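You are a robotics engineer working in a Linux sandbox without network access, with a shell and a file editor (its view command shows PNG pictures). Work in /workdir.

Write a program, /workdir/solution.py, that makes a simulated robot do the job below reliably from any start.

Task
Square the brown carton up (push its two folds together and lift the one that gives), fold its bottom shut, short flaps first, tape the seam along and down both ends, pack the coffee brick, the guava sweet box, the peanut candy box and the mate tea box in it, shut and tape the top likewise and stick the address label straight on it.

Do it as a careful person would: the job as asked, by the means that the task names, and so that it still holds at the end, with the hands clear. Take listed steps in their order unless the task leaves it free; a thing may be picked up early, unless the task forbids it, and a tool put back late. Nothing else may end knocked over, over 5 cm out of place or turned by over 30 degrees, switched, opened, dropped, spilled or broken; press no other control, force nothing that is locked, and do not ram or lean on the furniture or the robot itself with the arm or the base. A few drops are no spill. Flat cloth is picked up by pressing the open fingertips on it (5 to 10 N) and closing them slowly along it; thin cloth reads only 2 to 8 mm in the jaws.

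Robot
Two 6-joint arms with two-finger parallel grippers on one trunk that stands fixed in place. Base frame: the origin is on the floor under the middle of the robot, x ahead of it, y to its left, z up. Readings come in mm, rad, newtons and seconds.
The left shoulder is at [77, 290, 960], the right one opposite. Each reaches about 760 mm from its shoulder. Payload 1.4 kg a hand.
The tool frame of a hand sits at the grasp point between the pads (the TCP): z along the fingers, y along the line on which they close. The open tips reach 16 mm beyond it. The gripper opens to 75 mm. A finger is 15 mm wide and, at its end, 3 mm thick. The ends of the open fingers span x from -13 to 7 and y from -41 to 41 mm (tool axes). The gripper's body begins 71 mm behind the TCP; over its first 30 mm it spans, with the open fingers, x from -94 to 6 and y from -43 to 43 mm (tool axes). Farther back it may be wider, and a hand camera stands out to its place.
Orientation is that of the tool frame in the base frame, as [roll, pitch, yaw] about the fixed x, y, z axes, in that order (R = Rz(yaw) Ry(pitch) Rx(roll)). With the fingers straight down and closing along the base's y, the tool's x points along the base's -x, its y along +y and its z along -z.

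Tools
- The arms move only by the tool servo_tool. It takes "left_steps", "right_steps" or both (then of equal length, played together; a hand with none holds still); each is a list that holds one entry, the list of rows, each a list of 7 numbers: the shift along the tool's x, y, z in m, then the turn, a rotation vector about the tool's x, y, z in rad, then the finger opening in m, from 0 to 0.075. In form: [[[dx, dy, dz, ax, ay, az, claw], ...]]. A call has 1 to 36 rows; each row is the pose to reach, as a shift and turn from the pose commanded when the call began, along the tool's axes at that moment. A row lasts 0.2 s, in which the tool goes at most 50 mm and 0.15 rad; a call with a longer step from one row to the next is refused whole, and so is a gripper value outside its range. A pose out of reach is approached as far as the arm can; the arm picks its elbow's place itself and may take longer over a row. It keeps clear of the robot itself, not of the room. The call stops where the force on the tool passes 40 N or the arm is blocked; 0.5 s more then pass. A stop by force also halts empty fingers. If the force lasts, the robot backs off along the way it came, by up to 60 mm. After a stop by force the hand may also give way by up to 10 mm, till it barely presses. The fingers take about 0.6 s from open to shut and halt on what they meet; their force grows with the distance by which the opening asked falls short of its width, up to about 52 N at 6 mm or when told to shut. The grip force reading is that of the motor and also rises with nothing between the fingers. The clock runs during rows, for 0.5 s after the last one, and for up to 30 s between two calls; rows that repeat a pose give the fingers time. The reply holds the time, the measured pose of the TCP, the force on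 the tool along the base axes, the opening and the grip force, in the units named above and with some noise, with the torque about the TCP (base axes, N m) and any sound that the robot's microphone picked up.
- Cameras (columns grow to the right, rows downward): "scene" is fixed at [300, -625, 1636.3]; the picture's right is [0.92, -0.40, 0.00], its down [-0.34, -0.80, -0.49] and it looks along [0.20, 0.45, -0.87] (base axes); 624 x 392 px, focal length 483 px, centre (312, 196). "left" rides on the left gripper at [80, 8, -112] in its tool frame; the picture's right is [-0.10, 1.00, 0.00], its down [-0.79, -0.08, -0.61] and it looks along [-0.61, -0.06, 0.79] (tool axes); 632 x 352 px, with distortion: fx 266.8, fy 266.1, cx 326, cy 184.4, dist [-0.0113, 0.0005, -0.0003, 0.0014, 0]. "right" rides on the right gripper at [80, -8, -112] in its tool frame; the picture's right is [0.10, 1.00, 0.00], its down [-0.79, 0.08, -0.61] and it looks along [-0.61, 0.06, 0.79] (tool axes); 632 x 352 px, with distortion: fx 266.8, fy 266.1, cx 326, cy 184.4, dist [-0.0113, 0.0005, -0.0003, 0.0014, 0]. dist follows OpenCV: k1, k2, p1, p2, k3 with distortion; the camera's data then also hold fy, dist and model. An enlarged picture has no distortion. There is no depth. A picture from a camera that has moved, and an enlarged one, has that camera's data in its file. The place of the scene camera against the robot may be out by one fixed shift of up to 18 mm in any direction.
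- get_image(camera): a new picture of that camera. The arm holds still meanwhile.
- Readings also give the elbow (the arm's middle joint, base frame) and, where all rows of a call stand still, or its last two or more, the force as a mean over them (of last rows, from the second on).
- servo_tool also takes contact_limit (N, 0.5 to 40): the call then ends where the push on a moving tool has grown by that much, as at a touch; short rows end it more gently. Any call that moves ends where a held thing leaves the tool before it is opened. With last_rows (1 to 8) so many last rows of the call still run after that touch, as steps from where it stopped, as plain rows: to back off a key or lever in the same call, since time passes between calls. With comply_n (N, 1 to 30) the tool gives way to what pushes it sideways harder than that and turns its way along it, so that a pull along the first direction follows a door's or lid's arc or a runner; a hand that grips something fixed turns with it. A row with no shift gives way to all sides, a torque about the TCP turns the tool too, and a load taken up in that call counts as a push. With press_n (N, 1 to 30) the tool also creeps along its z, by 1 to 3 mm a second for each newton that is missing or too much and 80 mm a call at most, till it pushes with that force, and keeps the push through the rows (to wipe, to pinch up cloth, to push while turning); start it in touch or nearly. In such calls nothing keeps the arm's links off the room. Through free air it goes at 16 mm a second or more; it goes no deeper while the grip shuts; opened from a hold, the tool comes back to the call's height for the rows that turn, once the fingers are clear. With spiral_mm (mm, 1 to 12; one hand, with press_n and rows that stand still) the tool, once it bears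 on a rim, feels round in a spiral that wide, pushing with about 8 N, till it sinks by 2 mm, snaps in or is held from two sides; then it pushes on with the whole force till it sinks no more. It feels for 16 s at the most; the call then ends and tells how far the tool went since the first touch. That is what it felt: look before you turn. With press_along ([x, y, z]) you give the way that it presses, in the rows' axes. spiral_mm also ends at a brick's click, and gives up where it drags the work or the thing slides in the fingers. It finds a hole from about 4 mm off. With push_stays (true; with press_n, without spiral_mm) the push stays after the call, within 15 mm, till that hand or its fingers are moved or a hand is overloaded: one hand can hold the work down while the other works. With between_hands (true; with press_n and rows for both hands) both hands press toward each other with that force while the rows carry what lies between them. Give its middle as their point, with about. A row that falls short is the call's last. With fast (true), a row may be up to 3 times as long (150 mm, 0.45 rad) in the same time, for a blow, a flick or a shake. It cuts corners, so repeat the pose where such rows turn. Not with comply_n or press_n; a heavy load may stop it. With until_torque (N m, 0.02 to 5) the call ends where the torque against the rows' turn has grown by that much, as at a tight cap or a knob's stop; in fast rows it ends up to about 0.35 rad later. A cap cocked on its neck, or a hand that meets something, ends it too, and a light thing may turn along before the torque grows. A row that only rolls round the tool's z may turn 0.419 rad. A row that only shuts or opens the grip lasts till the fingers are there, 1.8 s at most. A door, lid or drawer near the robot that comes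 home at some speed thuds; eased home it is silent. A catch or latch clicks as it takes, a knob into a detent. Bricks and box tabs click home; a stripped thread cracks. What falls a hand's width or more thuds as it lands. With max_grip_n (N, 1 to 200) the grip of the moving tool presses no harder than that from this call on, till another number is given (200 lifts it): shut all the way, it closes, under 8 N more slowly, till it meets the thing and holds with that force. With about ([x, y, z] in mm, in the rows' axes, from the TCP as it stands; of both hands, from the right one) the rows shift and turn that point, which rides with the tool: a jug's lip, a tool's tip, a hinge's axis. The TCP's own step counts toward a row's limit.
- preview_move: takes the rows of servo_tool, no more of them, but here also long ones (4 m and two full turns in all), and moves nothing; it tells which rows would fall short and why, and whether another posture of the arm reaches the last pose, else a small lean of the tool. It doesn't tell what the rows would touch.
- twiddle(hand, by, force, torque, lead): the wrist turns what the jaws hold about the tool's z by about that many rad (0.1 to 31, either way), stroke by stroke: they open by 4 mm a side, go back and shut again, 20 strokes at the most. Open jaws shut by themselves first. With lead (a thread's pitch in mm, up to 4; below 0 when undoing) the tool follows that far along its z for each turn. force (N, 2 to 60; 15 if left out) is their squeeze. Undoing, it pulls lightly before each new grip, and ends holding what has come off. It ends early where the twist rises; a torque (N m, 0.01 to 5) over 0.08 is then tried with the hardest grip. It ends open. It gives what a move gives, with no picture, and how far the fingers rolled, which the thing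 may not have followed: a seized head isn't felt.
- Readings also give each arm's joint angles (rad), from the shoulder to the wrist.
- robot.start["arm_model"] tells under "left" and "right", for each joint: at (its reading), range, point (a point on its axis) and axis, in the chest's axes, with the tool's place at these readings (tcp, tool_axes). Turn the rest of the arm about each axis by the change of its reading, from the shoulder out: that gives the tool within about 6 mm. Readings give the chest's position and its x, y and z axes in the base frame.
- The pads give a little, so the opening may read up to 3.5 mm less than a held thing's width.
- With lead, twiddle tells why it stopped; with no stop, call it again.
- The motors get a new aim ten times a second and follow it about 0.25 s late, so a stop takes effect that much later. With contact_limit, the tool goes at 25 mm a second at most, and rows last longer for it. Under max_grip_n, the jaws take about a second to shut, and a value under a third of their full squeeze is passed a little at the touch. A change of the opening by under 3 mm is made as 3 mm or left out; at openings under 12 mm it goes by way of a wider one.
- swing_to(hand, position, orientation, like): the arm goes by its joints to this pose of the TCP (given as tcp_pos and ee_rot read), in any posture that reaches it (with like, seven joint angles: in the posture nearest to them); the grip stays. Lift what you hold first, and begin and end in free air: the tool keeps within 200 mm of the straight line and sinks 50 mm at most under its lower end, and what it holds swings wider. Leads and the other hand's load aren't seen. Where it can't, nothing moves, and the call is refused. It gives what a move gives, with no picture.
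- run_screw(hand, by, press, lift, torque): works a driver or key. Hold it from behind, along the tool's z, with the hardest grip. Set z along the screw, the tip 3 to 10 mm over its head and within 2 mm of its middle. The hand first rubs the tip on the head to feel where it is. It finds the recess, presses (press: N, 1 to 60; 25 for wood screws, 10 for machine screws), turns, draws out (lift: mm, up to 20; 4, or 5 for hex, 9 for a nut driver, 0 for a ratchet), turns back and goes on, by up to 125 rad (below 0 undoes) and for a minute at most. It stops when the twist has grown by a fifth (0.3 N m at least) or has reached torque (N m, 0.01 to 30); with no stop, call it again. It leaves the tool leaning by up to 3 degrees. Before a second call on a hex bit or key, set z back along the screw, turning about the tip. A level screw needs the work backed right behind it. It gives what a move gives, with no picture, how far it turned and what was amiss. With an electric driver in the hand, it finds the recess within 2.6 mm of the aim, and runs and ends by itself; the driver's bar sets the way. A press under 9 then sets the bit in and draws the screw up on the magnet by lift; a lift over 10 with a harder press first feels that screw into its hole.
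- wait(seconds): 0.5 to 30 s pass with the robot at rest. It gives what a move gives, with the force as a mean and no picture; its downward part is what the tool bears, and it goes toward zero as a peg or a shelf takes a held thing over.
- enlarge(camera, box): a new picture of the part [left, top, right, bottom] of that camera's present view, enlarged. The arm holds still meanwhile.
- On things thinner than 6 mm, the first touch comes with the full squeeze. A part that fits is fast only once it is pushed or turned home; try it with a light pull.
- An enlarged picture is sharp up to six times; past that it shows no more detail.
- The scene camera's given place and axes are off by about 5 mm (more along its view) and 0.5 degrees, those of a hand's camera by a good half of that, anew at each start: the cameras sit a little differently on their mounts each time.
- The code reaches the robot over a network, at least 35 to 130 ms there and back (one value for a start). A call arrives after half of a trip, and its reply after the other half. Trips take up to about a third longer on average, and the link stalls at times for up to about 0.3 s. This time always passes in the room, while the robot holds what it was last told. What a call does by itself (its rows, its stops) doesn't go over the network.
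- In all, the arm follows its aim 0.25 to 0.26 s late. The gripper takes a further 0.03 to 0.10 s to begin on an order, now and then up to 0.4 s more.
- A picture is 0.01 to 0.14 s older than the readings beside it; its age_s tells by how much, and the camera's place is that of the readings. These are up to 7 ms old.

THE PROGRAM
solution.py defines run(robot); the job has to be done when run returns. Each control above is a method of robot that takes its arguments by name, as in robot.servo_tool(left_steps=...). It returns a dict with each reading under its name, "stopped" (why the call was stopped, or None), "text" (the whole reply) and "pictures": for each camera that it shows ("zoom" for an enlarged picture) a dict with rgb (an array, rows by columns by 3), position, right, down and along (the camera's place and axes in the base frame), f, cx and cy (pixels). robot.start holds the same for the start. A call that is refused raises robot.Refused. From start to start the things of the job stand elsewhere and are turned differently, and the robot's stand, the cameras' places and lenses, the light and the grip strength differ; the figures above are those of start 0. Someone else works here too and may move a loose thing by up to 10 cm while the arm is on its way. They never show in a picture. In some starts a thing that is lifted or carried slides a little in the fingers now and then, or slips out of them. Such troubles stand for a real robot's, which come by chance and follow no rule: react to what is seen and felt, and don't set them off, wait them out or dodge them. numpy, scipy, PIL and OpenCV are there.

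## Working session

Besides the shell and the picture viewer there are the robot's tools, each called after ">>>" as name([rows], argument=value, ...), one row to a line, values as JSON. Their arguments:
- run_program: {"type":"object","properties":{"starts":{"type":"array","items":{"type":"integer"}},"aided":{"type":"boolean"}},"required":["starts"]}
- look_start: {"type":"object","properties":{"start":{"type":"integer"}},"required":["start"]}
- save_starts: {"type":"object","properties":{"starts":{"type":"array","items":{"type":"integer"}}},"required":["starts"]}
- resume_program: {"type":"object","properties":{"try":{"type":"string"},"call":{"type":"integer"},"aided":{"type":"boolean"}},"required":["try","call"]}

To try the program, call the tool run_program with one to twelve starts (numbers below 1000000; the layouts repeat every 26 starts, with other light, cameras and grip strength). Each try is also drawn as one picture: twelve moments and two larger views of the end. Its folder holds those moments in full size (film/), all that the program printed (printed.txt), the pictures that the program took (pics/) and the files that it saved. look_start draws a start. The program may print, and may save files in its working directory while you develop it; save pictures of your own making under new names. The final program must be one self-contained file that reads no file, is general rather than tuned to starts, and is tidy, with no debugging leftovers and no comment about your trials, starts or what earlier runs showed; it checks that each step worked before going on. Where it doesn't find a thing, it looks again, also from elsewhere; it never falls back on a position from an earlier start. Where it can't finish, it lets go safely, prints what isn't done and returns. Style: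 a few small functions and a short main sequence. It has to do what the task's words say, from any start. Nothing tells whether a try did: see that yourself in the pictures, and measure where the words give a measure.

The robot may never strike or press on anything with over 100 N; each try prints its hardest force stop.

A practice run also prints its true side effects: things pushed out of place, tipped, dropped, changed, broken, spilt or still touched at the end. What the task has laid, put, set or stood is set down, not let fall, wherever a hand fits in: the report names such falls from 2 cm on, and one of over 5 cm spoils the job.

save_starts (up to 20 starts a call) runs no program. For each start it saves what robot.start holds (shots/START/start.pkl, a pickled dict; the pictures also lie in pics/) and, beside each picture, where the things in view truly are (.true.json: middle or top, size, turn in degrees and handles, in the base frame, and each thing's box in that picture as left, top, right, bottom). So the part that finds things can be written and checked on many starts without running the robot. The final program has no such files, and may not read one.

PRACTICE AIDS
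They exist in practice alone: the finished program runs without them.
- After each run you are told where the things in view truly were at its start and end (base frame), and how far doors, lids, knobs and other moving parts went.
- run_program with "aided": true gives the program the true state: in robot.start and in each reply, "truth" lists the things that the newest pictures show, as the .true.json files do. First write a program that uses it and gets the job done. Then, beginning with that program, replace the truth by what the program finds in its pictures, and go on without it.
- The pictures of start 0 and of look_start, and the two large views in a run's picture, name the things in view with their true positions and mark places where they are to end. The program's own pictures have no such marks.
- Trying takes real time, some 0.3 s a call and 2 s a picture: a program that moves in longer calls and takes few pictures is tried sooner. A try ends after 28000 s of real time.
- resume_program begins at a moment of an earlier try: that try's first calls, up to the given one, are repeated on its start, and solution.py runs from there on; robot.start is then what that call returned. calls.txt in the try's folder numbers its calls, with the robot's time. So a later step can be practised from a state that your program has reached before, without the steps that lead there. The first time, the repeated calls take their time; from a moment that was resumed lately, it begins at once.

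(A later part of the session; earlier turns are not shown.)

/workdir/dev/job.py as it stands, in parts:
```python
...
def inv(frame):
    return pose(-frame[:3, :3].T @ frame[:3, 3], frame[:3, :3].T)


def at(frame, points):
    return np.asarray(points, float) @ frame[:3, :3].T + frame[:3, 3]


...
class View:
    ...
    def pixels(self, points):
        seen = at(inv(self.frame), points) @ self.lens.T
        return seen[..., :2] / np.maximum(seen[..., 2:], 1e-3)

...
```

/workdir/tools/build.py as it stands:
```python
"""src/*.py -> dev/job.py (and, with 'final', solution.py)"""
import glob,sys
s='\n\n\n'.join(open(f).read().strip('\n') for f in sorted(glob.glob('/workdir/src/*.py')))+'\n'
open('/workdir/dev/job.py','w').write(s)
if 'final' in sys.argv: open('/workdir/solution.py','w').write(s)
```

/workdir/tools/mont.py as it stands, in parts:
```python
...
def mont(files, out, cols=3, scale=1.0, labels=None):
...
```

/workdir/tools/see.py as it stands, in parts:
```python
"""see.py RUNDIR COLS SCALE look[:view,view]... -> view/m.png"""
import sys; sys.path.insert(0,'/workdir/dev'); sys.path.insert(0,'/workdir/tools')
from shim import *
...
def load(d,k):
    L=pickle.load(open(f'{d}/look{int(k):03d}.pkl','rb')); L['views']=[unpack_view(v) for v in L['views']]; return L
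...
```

```bash
cd /workdir; cat dev/shim.py
```

```text
"""Development harness round job.Job: log, truth in place of vision, checkpoints, saved looks, dry checks."""
import copy,hashlib,io,os,pickle,re,sys,time,traceback
os.environ.setdefault('OPENBLAS_NUM_THREADS','1')
import job
from job import *
from PIL import Image
cv2.setNumThreads(1)
np.set_printoptions(precision=1,suppress=True,linewidth=190)
DRY=[]; OPT=dict(truth=True,cache=True,keep=True); G=[None]
def log(*a):
    with open('log.txt','a') as f: print(*a,file=f)
job.print=lambda *a:(log('PRINT',*a),print(*a))
def I(v): return '('+','.join('%d'%round(x) for x in np.ravel(v))+')'
def corners(xs,ys,zs): return np.array([(x,y,z) for x in xs for y in ys for z in zs],float)
NAMES={'tape gun':'red tape gun','tray':'pantry tray','feeder':'label feeder','label':'address label'}
def true_state(thing,T):
    """frame (and angles) of a thing by the truth; None if it isn't listed"""
    if thing.name=='carton':
        if 'brown carton' not in T: return None
        c=T['brown carton']; t=c['tilt']; w=T['right wall']['now'] if 'right wall' in T else thing.angles['corner']; flip=thing.other_end>45
        now=lambda k,d:T[k]['now'] if k in T else d
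        up=T['front bottom flap']['pivot'][2]>c['centre'][2] if 'front bottom flap' in T else not flip
        pitch=90-(t if up else -t)+(180 if flip else 0)
        R=rot(Z,c['yaw'])@rot(X,pitch); r=np.radians(w); k=-1 if flip else 1
        A=dict(zip(WALLS,('back','right','front','left') if flip else ('front','right','back','left')))
        A={a:now(b+(' top flap' if flip else ' bottom flap'),thing.angles[a]) for a,b in A.items()}; A['corner']=180-w if flip else w
        return pose(vec(*c['centre'])+R@vec(75*np.cos(r),k*(1.75+75*np.sin(r)),0),R),A
    t=T.get(NAMES.get(thing.name,thing.name))
    if t is None: return None
    yaw=t['yaw']+(90 if thing.name in('label','feeder') else 0)
    if thing.name=='label' and t['centre'][2]>830 and thing.frame is not None: yaw=thing.yaw()+wrap(yaw-thing.yaw(),180)
    return flat(*t['centre'][:2],t['centre'][2]-t['size'][2]/2,yaw),None
def tell(thing,st=None):
    f,A=st or (thing.frame,getattr(thing,'angles',None))
    return f'{thing.name.split()[0]} {I(f[:3,3])} y{heading(f[:3,0]):.0f} t{np.degrees(np.arccos(np.clip(f[2,2],-1,1))):.0f}'+(' '+' '.join(f'{k[0]}{v:.0f}' for k,v in A.items()) if A else '')
def pack_view(v):
    v=copy.copy(v); v.rgb=cv2.imencode('.png',v.rgb)[1]; v.free=cv2.imencode('.png',v.free)[1]; return v
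def unpack_view(v):
    v=copy.copy(v); v.rgb=cv2.imdecode(v.rgb,-1); v.free=cv2.imdecode(v.free,-1); return v
real_fit,real_find=job.fit,job.find_things
def dev_fit(thing,views,others,*a,**k):
    g=G[0]
    if DRY: return True
    T={k:t for k,t in g.truth.items() if t['n']>=g.n-len(views)+1}; st=true_state(thing,T); g.k+=1; prior=tell(thing)
    if OPT['keep']: pickle.dump(dict(thing=thing,others=others,views=[pack_view(v) for v in views],true=st,truth=T,where=g.where(3),n=g.n,args=(a,k),hands={h:(g.read(h),g.width(h)) for h in SIDE}),open(f'look{g.k:03d}.pkl','wb'))
    if OPT['truth']:
        ok=st is not None
        if ok:
            thing.frame=st[0]
            if st[1]: thing.angles.update(st[1])
        log(f'[{g.n} t={g.now["time_s"]:.0f}] L{g.k}',g.where(2),tell(thing) if ok else 'NOT SEEN','| was',prior.split(' y')[0].split()[-1])
    else:
        t=time.time(); ok=real_fit(thing,views,others,*a,**k)
        log(f'[{g.n} t={g.now["time_s"]:.0f}] L{g.k}',g.where(2),tell(thing) if ok else 'NOT SEEN',*(['| true',tell(thing,st).split(' ',1)[1]] if st else []),'%.0fs'%(time.time()-t))
    return ok
job.fit=dev_fit
class Dev(job.Job):
    def __init__(s,robot,ck=None):
        s.n=0; s.k=0; s.truth={}; s.mem={}; G[0]=s
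        if ck: s.__dict__.update(pickle.load(open(ck,'rb'))); s.robot=robot
        else: super().__init__(robot)
        s.take(robot.start)
    def take(s,r):
        for t in r.get('truth',[]) or []: s.truth[t['name'].replace('brown carton ','')]=dict(t,n=s.n)
    def call(s,name,**a):
        r=super().call(name,**a); s.n+=1; s.take(r); s.sounds=getattr(s,'sounds',[])+r.get('heard','').replace(',',' ').split()
        for line in r['text'].split('\n'):
            if name not in('get_image','enlarge') and line and not re.match(r"(stops so far|heard: (rip|snap)|time_s|left_|right_|chest|(left|right) joints allow)",line): log('  #',s.n,s.where(),line[:170])
        return r
    def play(s,ways,jaws=None,hold=0,**o):
        for h,w in ways.items():
            m=[s.room(h,T) for T in w]
            if min(m)<(OPT.get('room',3) if DRY else -0.5):
                q=s.motors_for(h,w[int(np.argmin(m))]); log('!! reach',s.where(),h,'%.0f'%min(m),'joint',1+np.minimum(q-LOWEST,HIGHEST-q).argmin(),'row',int(np.argmin(m)),'/',len(m))
        if DRY: s.near(ways,jaws or {})
        s.sounds=[]
        try: return super().play(ways,jaws,hold,**o)
        finally:
            if not DRY:
                t=f'{s.n} t{s.now["time_s"]:.0f} {s.where(1)}'
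                for h,w in ways.items(): r=s.read(h); t+=f' |{h[0]} {I(at(r,TIP))} e{I(at(r,TIP)-at(w[-1],TIP))} F{I(s.force(h))} w{s.width(h):.0f}'
                if 'draw_tape' in t and 'right' in s.held:
                    line=inv(seam(s.carton)); t+=f' roller {I(at(line@s.gun.frame,ROLLER))}'
                    if OPT.get('gun'):
                        v=s.photo('scene',OPT['gun']); s.k+=1; Image.fromarray(v.rgb).save(f'v{s.n:03d}.png'); G_=s.truth['red tape gun']; st=true_state(s.carton,s.truth); L=inv(st[0]@flat(0,0,54,180))
                        c=at(L,G_['centre']); d=unit(c-at(L,G_['handles'][0])); y=unit(np.cross(Y,d)); x,y=[np.cos(.179)*d-np.sin(.179)*y,np.sin(.179)*d+np.cos(.179)*y]
                        t+=f' true {I(c+141*x-50*y)} lean {np.degrees(np.arctan2(x[0],-x[2])):.0f} cart {I(st[0][:3,3])} {heading(st[0][:3,0]):.0f}'
                with open('trace.txt','a') as f: print(t,''.join(w[0] for w in s.sounds),file=f)
    def where(s,k=2): return '>'.join(f.name+(f':{f.lineno}' if i==k-1 else '') for i,f in enumerate([f for f in traceback.extract_stack() if f.filename.endswith('job.py') and f.name not in ('play','move','go','shift','grip','swing','settle','persist','call','glance','look','travel','<lambda>','run','act','roll','hover')][-k:]))
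    def near(s,ways,jaws):
        n=len(next(iter(ways.values()))); W={h:ways.get(h,[s.goal[h]]*n) for h in SIDE}; J={h:jaws.get(h,s.jaw[h]) for h in SIDE}; out=[]
        rows=sorted(set([*range(n-1,-1,-2)])); B={h:[s.body(h,W[h][i],J[h]) for i in (rows if h in ways else [0])] for h in SIDE}
        if len(ways)==2: d=min(gap(a,cKDTree(b)) for a,b in zip(*B.values()))
        else: d=gap(np.vstack(B[next(iter(ways))]),cKDTree(B[other(next(iter(ways)))][0]))
        if d<8: out.append(f'hands {d:.0f}')
        loads=[t for t,_ in s.held.values()]; moving='travel' in [f.name for f in traceback.extract_stack()]
        for h in ways:
            P=np.vstack(B[h])
            if moving and P[:,2].min()<TABLE+5: out.append(f'{h} table {P[:,2].min()-TABLE:.0f}')
            for k,c in [(t.name,skin(t.parts(),7)) for t in s.things.values() if t not in loads and t.frame is not None and (moving or t is not s.carton)]+[('stand',STAND),('card',s.clutter)]:
                if len(c) and (d:=gap(P,cKDTree(c)))<5.5 and not (not moving and k in (*GOODS,'tape gun','label','tray') and re.search('take|put_|stick|dab',s.where(3))): out.append(f'{h} {k} {d:.0f}')
        if out: log('!! near',s.where(),'(travel)'*moving,*out)
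    def save(s,name):
        if DRY: return
        pickle.dump({k:v for k,v in s.__dict__.items() if k!='robot'},open(f'ck_{name}.pkl','wb')); log(f'CK {name} call {s.n}')
    def st(s,tag='',hands=SIDE):
        t=f'[{s.n}] {tag}'
        for h in hands:
            r=s.read(h); c=s.goal[h]; t+=f' |{h[0]} {I(at(r,TIP))} e{I(at(r,TIP)-at(c,TIP))} F{I(s.force(h))} w{s.width(h):.0f}'
        log(t)
def aided_ready(g):
    """survey and calibration (cached by start), things by the truth"""
    key='/workdir/cal/K'+hashlib.md5(str([g.robot.start[h+'_tcp_pos'] for h in SIDE]).encode()+g.robot.start['pictures']['scene']['rgb'][:4].tobytes()*0).hexdigest()[:8]+'.pkl'
    if DRY:
        for h in SIDE: g.swing(h,parked(h))
        g.overview=View(g.robot.start['pictures']['scene'],'scene')
    elif OPT['cache'] and os.path.exists(key):
        for h in SIDE: g.anchor(h); g.swing(h,parked(h))
        d=pickle.load(open(key,'rb')); g.truth=d.pop('truth'); g.__dict__.update(d)
        for h in SIDE: g.goal[h]=g.tool_at(h,g.aimed[h])
    else:
        V=survey(g); x,n=calibrate(g,V); g.overview=V[0]; log('cal',x[:6],x[15:21],int(n.sum()))
        pickle.dump({k:getattr(g,k) for k in('zero','base','mount','overview','truth','clutter')},open(key,'wb'))
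        pickle.dump(dict(views=[pack_view(v) for v in V],truth=g.truth,clutter=g.clutter),open('survey.pkl','wb'))
    for t in g.things.values():
        st=true_state(t,g.truth); t.frame=st[0]
    g.gun_home=g.gun.frame
    if not len(g.clutter): g.clutter=skin([block((0,60),(-260,200),(740,1000))],25)+vec(g.label.frame[0,3]+180,-200,0)
def runner(robot,steps=None,ck=None,main=None):
    g=Dev(robot,ck); t=time.time()
    try:
        for i in steps if steps is not None else ():
            if DRY: log('>>',i)
            (aided_ready if i==0 and OPT['truth'] else STEPS[i][1])(g); g.save(str(i))
        if main: main(g)
    except Exception: log(traceback.format_exc()[-700:])
    log('real %.0f s, sim %.0f s, %d calls'%(time.time()-t,g.now['time_s'],g.n))
```

```bash
cd /workdir; ls runs/080_start9; grep draw_tape runs/080_start9/trace.txt; cat runs/080_start9/log.txt | tail; cat tools/mont.py; cat tools/l.sh tools/d.sh
```

```text
calls.txt
ck_gun.pkl
film
film.png
log.txt
look015.pkl
look016.pkl
look017.pkl
look018.pkl
pics
printed.txt
solution.py
trace.txt
v231.png
v233.png
v235.png
v237.png
v239.png
v241.png
v243.png
v245.png
v251.png
v253.png
v255.png
v257.png
v259.png
v261.png
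v263.png
230 t393 draw_tape:1236 |r (599,-379,1179) e(-1,4,3) F(0,0,-5) w22 roller (-168,-10,80) true (-169,-11,77) lean 9 cart (426,-221,866) -48 
232 t394 draw_tape:1236 |r (597,-382,1103) e(-3,1,-2) F(4,-3,-4) w22 roller (-156,3,11) true (-157,1,8) lean 13 cart (426,-221,866) -48 
234 t396 draw_tape:1237 |r (578,-358,1042) e(-2,2,-1) F(4,-3,-4) w22 roller (-126,0,-51) true (-129,-2,-53) lean 13 cart (426,-221,866) -48 
236 t397 draw_tape:1237 |r (581,-362,1045) e(1,-1,2) F(2,0,-4) w22 roller (-137,0,-51) true (-140,-3,-54) lean 11 cart (426,-221,866) -48 
238 t402 draw_tape:1239 |r (561,-339,1098) e(14,-12,3) F(2,-2,-4) w22 roller (-94,0,8) true (-110,7,5) lean 15 cart (423,-212,866) -46 rr
240 t404 draw_tape:1241 |r (557,-335,1127) e(1,0,-1) F(2,0,-6) w22 roller (-124,0,24) true (-136,10,21) lean 3 cart (423,-212,866) -46 
242 t405 draw_tape:1242 |r (525,-301,1132) e(-1,0,1) F(2,-2,-2) w22 roller (-94,1,26) true (-108,10,23) lean -2 cart (423,-212,866) -46 
244 t410 draw_tape:1243 |r (489,-259,1120) e(13,-5,21) F(2,-1,4) w22 roller (-49,0,11) true (-62,11,11) lean -5 cart (425,-210,866) -46 r
250 t427 draw_tape:1245 |r (324,-77,1103) e(9,0,26) F(0,0,2) w22 roller (96,1,11) true (82,3,12) lean -36 cart (423,-212,866) -46 rrrrrr
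252 t430 draw_tape:1247 |r (269,-14,1092) e(0,1,2) F(0,0,-3) w22 roller (132,-3,32) true (119,-3,30) lean -53 cart (423,-212,866) -46 
254 t431 draw_tape:1248 |r (272,-17,1055) e(2,-1,2) F(-1,0,-2) w22 roller (127,-2,-4) true (118,-2,-7) lean -53 cart (423,-212,866) -46 
256 t432 draw_tape:1248 |r (270,-16,1056) e(0,1,3) F(0,1,-4) w22 roller (131,-2,-6) true (120,-4,-9) lean -52 cart (423,-212,866) -46 
258 t436 draw_tape:1249 |r (283,-24,1034) e(-3,24,32) F(-12,7,9) w22 roller (102,-15,-14) true (117,-3,-10) lean -58 cart (443,-223,866) -39 r
260 t439 draw_tape:1251 |r (277,-25,1134) e(-1,1,5) F(-1,0,-5) w22 roller (154,-4,47) true (169,0,46) lean -39 cart (442,-225,866) -39 
262 t441 draw_tape:1252 |l (470,-142,968) e(1,-2,7) F(3,-2,-1) w0 roller (154,-2,46) true (164,6,44) lean -38 cart (441,-217,866) -39 
[194 t=334] L15 move_gun>take:813 tape (510,-677,740) y15 t0 | was (510,-677,740)
[209 t=353] L16 move_gun tape (493,-573,740) y46 t0 | was (492,-571,745)
[220 t=377] L17  carton (426,-221,866) y-48 t0 n90 r90 f90 l90 c87 | was (426,-221,866)
[223 t=379] L18 take tape (493,-573,740) y46 t0 | was (493,-573,740)
CK gun call 229
[2, 7, 1]
real 249 s, sim 441 s, 263 calls
import sys, numpy as np
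from PIL import Image, ImageDraw
def mont(files, out, cols=3, scale=1.0, labels=None):
    ims=[Image.open(f).convert('RGB') if isinstance(f,str) else Image.fromarray(f) for f in files]
    ims=[i.resize((int(i.width*scale),int(i.height*scale)),Image.LANCZOS) for i in ims]
    w=max(i.width for i in ims); h=max(i.height for i in ims)
    rows=(len(ims)+cols-1)//cols
    M=Image.new('RGB',(w*cols,h*rows))
    for k,i in enumerate(ims):
        M.paste(i,((k%cols)*w,(k//cols)*h))
        l=labels[k] if labels else (files[k][-28:] if isinstance(files[k],str) else str(k))
        ImageDraw.Draw(M).text(((k%cols)*w+3,(k//cols)*h+3),l,fill=(255,255,0))
    M.save(out)
if __name__=='__main__':
    mont(sys.argv[4:],sys.argv[1],int(sys.argv[2]),float(sys.argv[3]))
#!/bin/bash
# l.sh [RUNPREFIX] : logs of the last run
cd /workdir; n=${1:-$(ls runs | sort -V | tail -1 | cut -c1-3)}; for d in runs/$n*; do echo "== $d"; grep -v '^ *\(File\|~\|\^\|return\|raise\|(aided\)' $d/log.txt | tail -${2:-60} | cut -c1-${3:-200}; done
#!/bin/bash
# d.sh STEPS START... : build, then dry runs on two processors
cd /workdir; python3 tools/build.py; s=$1; shift; echo "$@" | tr ' ' '\n' | xargs -P2 -I{} python3 tools/dry.py $s {}
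```

```bash
cd /workdir; R=runs/080_start9; python3 tools/mont.py view/m.png 3 0.85 $R/v237.png $R/v239.png $R/v245.png $R/v251.png $R/v257.png $R/v259.png
```

```text
(no output)
```

View /workdir/view/m.png

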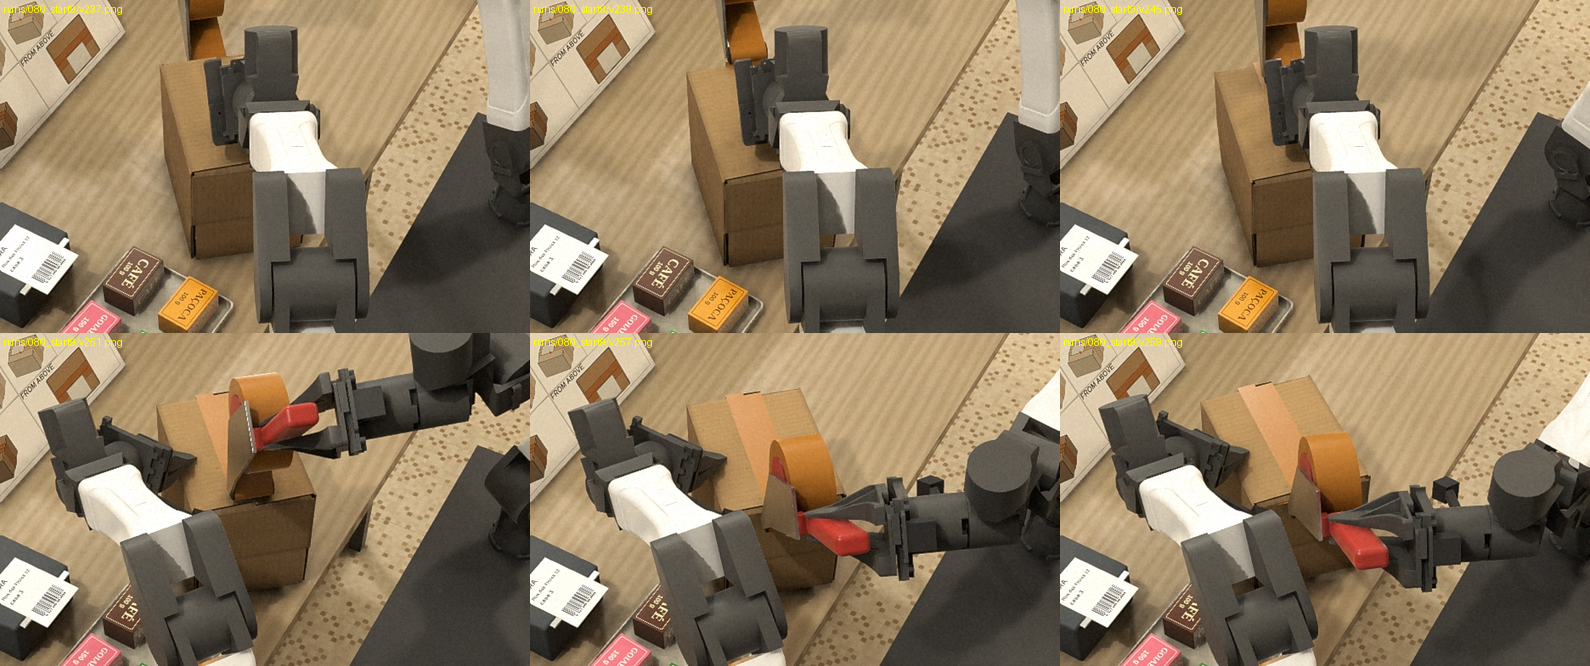

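```bash
cd /workdir; cat tools/see.py; cat tools/draw.py | head -40; cat > /tmp/g.py <<'E'
import sys; sys.path[:0]=['/workdir/dev','/workdir/tools']
from shim import *
import glob
out=[]
for f in ['runs/080_start9/look015.pkl','runs/080_start9/look016.pkl','runs/080_start9/look018.pkl']:
    d=pickle.load(open(f,'rb')); F=d['true'][0]
    for v in map(unpack_view,d['views']):
        for z in (2,):
            gx,gy=np.meshgrid(np.arange(60,175,0.25),np.arange(40,-80,-0.25))
            p=v.pixels(at(F,np.stack([gx,gy,gx*0+z],-1))).astype(np.float32)
            im=cv2.remap(v.rgb,p[...,0],p[...,1],cv2.INTER_CUBIC)
            for x in range(60,175,20): cv2.line(im,(int((x-60)*4),0),(int((x-60)*4),8),(255,255,0)); cv2.putText(im,str(x),(int((x-60)*4),20),0,0.35,(255,255,0))
            for y in range(-80,40,20): cv2.line(im,(0,int((40-y)*4)),(8,int((40-y)*4)),(255,255,0)); cv2.putText(im,str(y),(10,int((40-y)*4)),0,0.35,(255,255,0))
            cv2.circle(im,(int(81*4),int(90*4)),50,(0,255,0))
            out.append(im); print(v.camera,at(inv(F),v.frame[:3,3]).round())
from mont import mont
mont(out,'view/m.png',3,1.0)
E
python3 /tmp/g.py
```

```text
"""see.py RUNDIR COLS SCALE look[:view,view]... -> view/m.png"""
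import sys; sys.path.insert(0,'/workdir/dev'); sys.path.insert(0,'/workdir/tools')
from shim import *
from mont import mont
def load(d,k):
    L=pickle.load(open(f'{d}/look{int(k):03d}.pkl','rb')); L['views']=[unpack_view(v) for v in L['views']]; return L
if __name__=='__main__':
    ims=[];lab=[]
    for a in sys.argv[4:]:
        k,_,w=a.partition(':'); V=load(sys.argv[1],k)['views']
        for i in (map(int,w.split(',')) if w else range(len(V))):
            im=V[i].rgb; f=min(632/im.shape[1],400/im.shape[0]); ims.append(cv2.resize(im,None,fx=f,fy=f,interpolation=cv2.INTER_AREA)); lab.append(f'L{k} {V[i].camera}')
    mont(ims,'/workdir/view/m.png',int(sys.argv[2]),float(sys.argv[3]),lab)
"""draw(g, tools) -> top and rear view of arms and things"""
import sys; sys.path.insert(0,'/workdir/tools'); sys.path.insert(0,'/workdir/dev')
from dry import *
def draw(g,tools=None,jaws={},text='',k=0.55):
    top=np.full((int(700*k),int(1200*k),3),255,np.uint8); rear=np.full((int(420*k),int(1200*k),3),255,np.uint8)
    def put(part,col):
        p=np.vstack(part)
        for im,uv in ((top,np.c_[450-p[:,1],750-p[:,0]]),(rear,np.c_[450-p[:,1],1150-p[:,2]])):
            cv2.polylines(im,[cv2.convexHull((uv*k).astype(np.int32))],True,col,1,cv2.LINE_AA)
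    put(block((-100,135),(-450,450),(700,885)),(200,200,200))
    for t in g.things.values():
        for p in t.parts(): put(p,(150,90,0) if t is g.carton else (0,140,0))
    for h in SIDE:
        T=(tools or {}).get(h,g.goal[h])
        for p in arm_at(h,T,arm_solids(h,jaws.get(h,g.jaw[h]))): put(p,(0,0,220) if h=='left' else (220,0,0))
    cv2.putText(top,text,(4,14),0,0.45,(0,0,0))
    return np.vstack([top,rear])
def sheet(ims,cols=2,out='/workdir/view/m.png'):
    while len(ims)%cols: ims.append(ims[0]*0)
    Image.fromarray(np.vstack([np.hstack(ims[i:i+cols]) for i in range(0,len(ims),cols)])).save(out)
def fresh(n):
    if not shim.DRY: shim.DRY.append(1); Dev.photo=quiet; os.chdir('/tmp'); job.STIFFNESS=job.STIFFNESS*1e4; job.FRICTION=job.FRICTION*0
    g=Dev(Mock(n)); aided_ready(g); return g
def standing(g,yaw,**A):
    c=g.carton; c.angles.update(corner=90.0,**A); c.frame=c.placed(*station(g,yaw)); g.gun.frame=flat(430,-600,TABLE,45); return c
right [-177.  -28.  125.]
scene [-156. 1401. 1159.]
right [-219.   51.  315.]
scene [ 525. 1197. 1159.]
right [ -1.  -6. 204.]
scene [ 525. 1197. 1159.]
```

View /workdir/view/m.png

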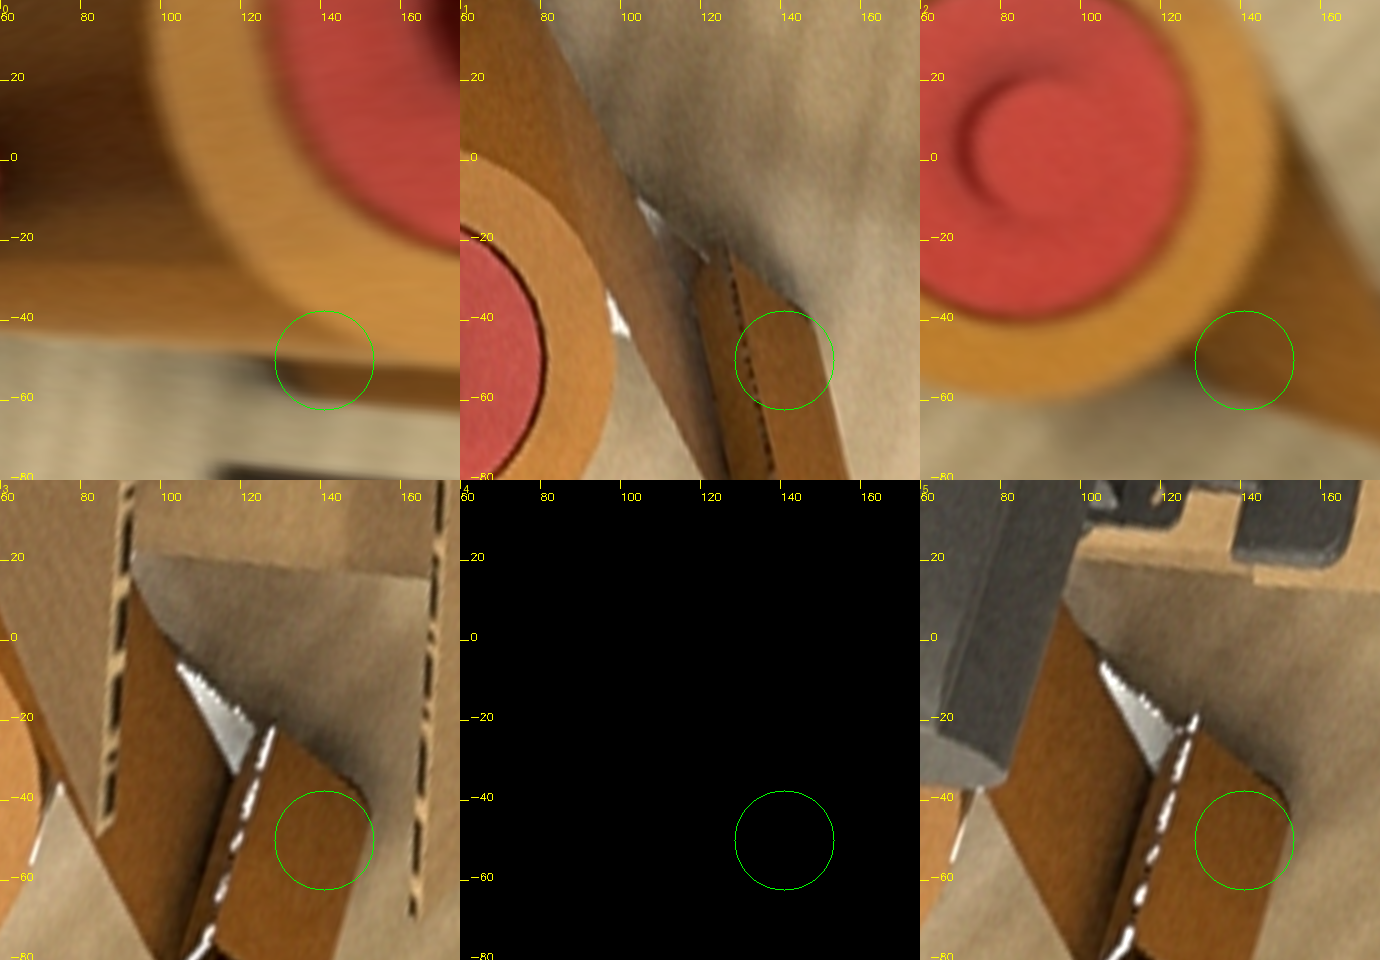

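```bash
cd /workdir; grep -E "draw_tape|hold_shut|hold_aside" runs/079_start9/trace.txt | cut -c1-150; ls runs/065*; cat runs/065*/log.txt | tail -30 | cut -c1-220
```

```text
212 t357 hold_shut:1182 |l (407,-197,1071) e(1,2,1) F(-2,3,-2) w75 
213 t358 hold_shut:1182 |l (403,-190,993) e(-3,9,-7) F(2,-2,0) w75 
214 t359 hold_shut:1183 |l (408,-206,1009) e(2,-7,9) F(-2,3,-1) w75 
215 t360 hold_shut:1183 |l (407,-198,998) e(1,1,-2) F(1,-2,1) w75 
216 t362 hold_shut:1184 |l (408,-200,965) e(2,-1,5) F(-1,1,3) w75 
217 t364 hold_shut:1185 |l (414,-206,950) e(8,-7,15) F(0,1,5) w56 
218 t367 hold_shut:1186 |l (405,-202,917) e(23,-36,46) F(-2,2,15) w56 
232 t391 draw_tape:1219 |r (595,-383,1173) e(-4,2,0) F(2,-1,-2) w22 
233 t392 draw_tape:1219 |r (595,-384,1100) e(-3,1,-3) F(4,-4,-3) w22 
234 t394 draw_tape:1220 |r (577,-360,1040) e(-2,3,0) F(3,-2,-3) w22 
235 t395 draw_tape:1220 |r (579,-364,1041) e(1,-1,1) F(2,-2,-3) w22 
236 t396 draw_tape:1220 |r (579,-363,1041) e(0,0,1) F(0,0,-4) w22 
237 t400 draw_tape:1222 |r (551,-332,1096) e(5,-3,2) F(-3,1,-6) w22 rip, rip, rip
238 t402 draw_tape:1224 |r (555,-337,1125) e(0,0,0) F(2,-2,-4) w22 
239 t403 draw_tape:1225 |r (526,-302,1126) e(1,1,-3) F(2,-1,-3) w22 
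240 t404 draw_tape:1225 |r (526,-305,1132) e(1,-2,3) F(1,0,-5) w22 
241 t405 draw_tape:1225 |r (523,-302,1126) e(-2,1,-3) F(1,-1,-4) w22 
242 t409 draw_tape:1226 |r (483,-257,1117) e(8,0,20) F(3,-1,3) w22 rip, rip
243 t411 hold_aside:1194 |l (392,-187,940) e(0,1,-2) F(1,-1,0) w56 
244 t413 hold_aside:1195 |l (465,-177,947) e(3,1,0) F(-4,3,0) w0 
245 t416 hold_aside:1196 |l (459,-174,912) e(-2,-12,40) F(-4,6,18) w0 
247 t426 draw_tape:1228 |r (326,-81,1101) e(11,0,26) F(1,0,3) w22 
248 t428 draw_tape:1230 |r (269,-19,1090) e(1,0,1) F(0,0,-3) w22 rip
249 t430 draw_tape:1231 |r (272,-22,1053) e(2,-1,2) F(-1,0,-3) w22 
250 t431 draw_tape:1231 |r (270,-19,1052) e(0,1,0) F(0,0,-3) w22 
251 t432 draw_tape:1231 |r (271,-21,1053) e(1,0,1) F(0,-1,-5) w22 
252 t435 draw_tape:1232 |r (282,-26,1032) e(-4,26,31) F(-12,8,12) w22 rip
253 t439 draw_tape:1234 |r (277,-27,1131) e(-2,2,4) F(-1,1,-5) w22 
254 t440 draw_tape:1235 |l (473,-143,958) e(5,0,-1) F(3,-2,0) w0 
271 t476 hold_shut:1182 |l (416,-196,1071) e(1,2,1) F(-3,2,-3) w75 
272 t477 hold_shut:1182 |l (414,-189,992) e(-2,9,-8) F(2,-3,0) w75 
273 t478 hold_shut:1183 |l (418,-203,1010) e(3,-5,10) F(-2,3,-2) w75 
274 t479 hold_shut:1183 |l (416,-199,999) e(0,-1,-1) F(-1,1,1) w75 
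275 t481 hold_shut:1184 |l (413,-198,959) e(-3,0,-1) F(0,2,1) w75 
276 t482 hold_shut:1185 |l (414,-200,934) e(-2,-1,-1) F(0,1,1) w55 
277 t485 hold_shut:1186 |l (412,-204,917) e(21,-37,45) F(0,0,16) w55 
289 t502 draw_tape:1219 |r (619,-358,1178) e(-4,4,3) F(-1,0,-5) w22 
290 t503 draw_tape:1219 |r (620,-361,1106) e(-3,2,1) F(2,-2,-3) w22 
291 t505 draw_tape:1220 |r (602,-342,1044) e(-1,1,1) F(4,-2,-3) w22 
292 t506 draw_tape:1220 |r (603,-344,1043) e(0,0,0) F(3,-3,-2) w22 
293 t510 draw_tape:1222 |r (571,-315,1098) e(3,-2,1) F(-3,2,-6) w22 rip, rip
294 t512 draw_tape:1224 |r (576,-320,1127) e(0,0,-2) F(4,-1,-2) w22 
295 t513 draw_tape:1225 |r (541,-289,1130) e(-2,1,-2) F(2,0,-3) w22 
296 t514 draw_tape:1225 |r (545,-291,1135) e(2,-1,3) F(-1,0,-5) w22 
297 t515 draw_tape:1225 |r (541,-288,1127) e(-2,1,-6) F(1,0,-4) w22 
298 t519 draw_tape:1226 |r (496,-248,1118) e(6,1,17) F(2,-2,2) w22 rip, rip
299 t520 hold_aside:1194 |l (397,-194,938) e(-1,-3,-4) F(1,-2,-1) w55 
300 t523 hold_aside:1195 |l (468,-172,945) e(0,-2,-2) F(-3,2,0) w0 
301 t526 hold_aside:1196 |l (462,-168,912) e(-1,-16,42) F(-2,4,18) w0 
303 t536 draw_tape:1228 |r (316,-87,1103) e(9,3,30) F(0,0,3) w22 rip
304 t538 draw_tape:1230 |r (257,-30,1090) e(1,1,-1) F(0,0,-3) w22 
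305 t540 draw_tape:1231 |r (258,-34,1054) e(0,-1,1) F(0,0,-2) w22 
306 t540 draw_tape:1231 |r (257,-31,1056) e(-1,2,2) F(-1,-2,-7) w22 
307 t541 draw_tape:1231 |r (258,-34,1053) e(0,0,0) F(0,0,-3) w22 
308 t545 draw_tape:1232 |r (271,-37,1036) e(-6,24,32) F(-13,6,11) w22 rip
309 t548 draw_tape:1234 |r (268,-40,1131) e(1,1,1) F(-1,-2,-6) w22 
310 t550 draw_tape:1235 |l (466,-139,962) e(-1,-4,3) F(2,-2,0) w0 
calls.txt
film
film.png
log.txt
pics
printed.txt
solution.py
trace.pkl
v01_s.pkl
v01_s.png
v02_l.pkl
v02_l.png
[266 t=290] side |l (477,-149,922) e(-5,-10,40) a(-8,-1,-4) F(-4,6,15) w0
side model (-43,1,9) true (-29,3,13) gam 0 axis (3,0) F (-3,0,3) C (5,4,-2) -47.0 
     bB90 bW92 fB88 fT0 lB90 lW87 rB90 rT0 rW87 C(386,-264,866) y-47.0 t90
top model (84,-8,22) true (96,-4,15) gam -35 axis (1,-3) F (1,0,7) C (5,4,-2) -47.0  rip, rip, rip, rip, rip
CHECKPOINT t8: try 065_start17 call 270
air model (122,-4,-1) true (132,0,-18) gam -52 axis (-6,-1) F (-1,2,-5) C (5,4,-2) -47.0 
F2 model (104,-2,1) true (116,2,-15) gam -52 axis (-5,-2) F (4,0,-3) C (5,4,-2) -47.0 
F4 model (102,-2,2) true (116,2,-14) gam -52 axis (-4,-2) F (5,0,-4) C (4,4,-2) -47.0 
F6 model (96,0,5) true (115,1,-12) gam -53 axis (-2,-1) F (4,0,-5) C (0,3,-2) -45.0  rip
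-15 model (95,0,-4) true (115,0,-21) gam -54 axis (-3,-1) F (4,1,-1) C (-2,3,-2) -45.0  rip
-27 model (95,0,-16) true (116,1,-32) gam -54 axis (-3,-1) F (4,0,-1) C (-2,3,-2) -45.0 
-39 model (95,0,-27) true (116,1,-44) gam -53 axis (-3,-1) F (4,0,-1) C (-2,3,-2) -45.0  rip
-51 model (95,0,-40) true (116,1,-57) gam -54 axis (-2,-1) F (4,1,0) C (-3,3,-2) -45.0 
away model (138,-7,51) true (163,-8,36) gam -40 axis (4,-2) F (0,0,-6) C (-3,3,-2) -45.0  snap
CHECKPOINT t7: try 065_start17 call 302
real 114 s
```

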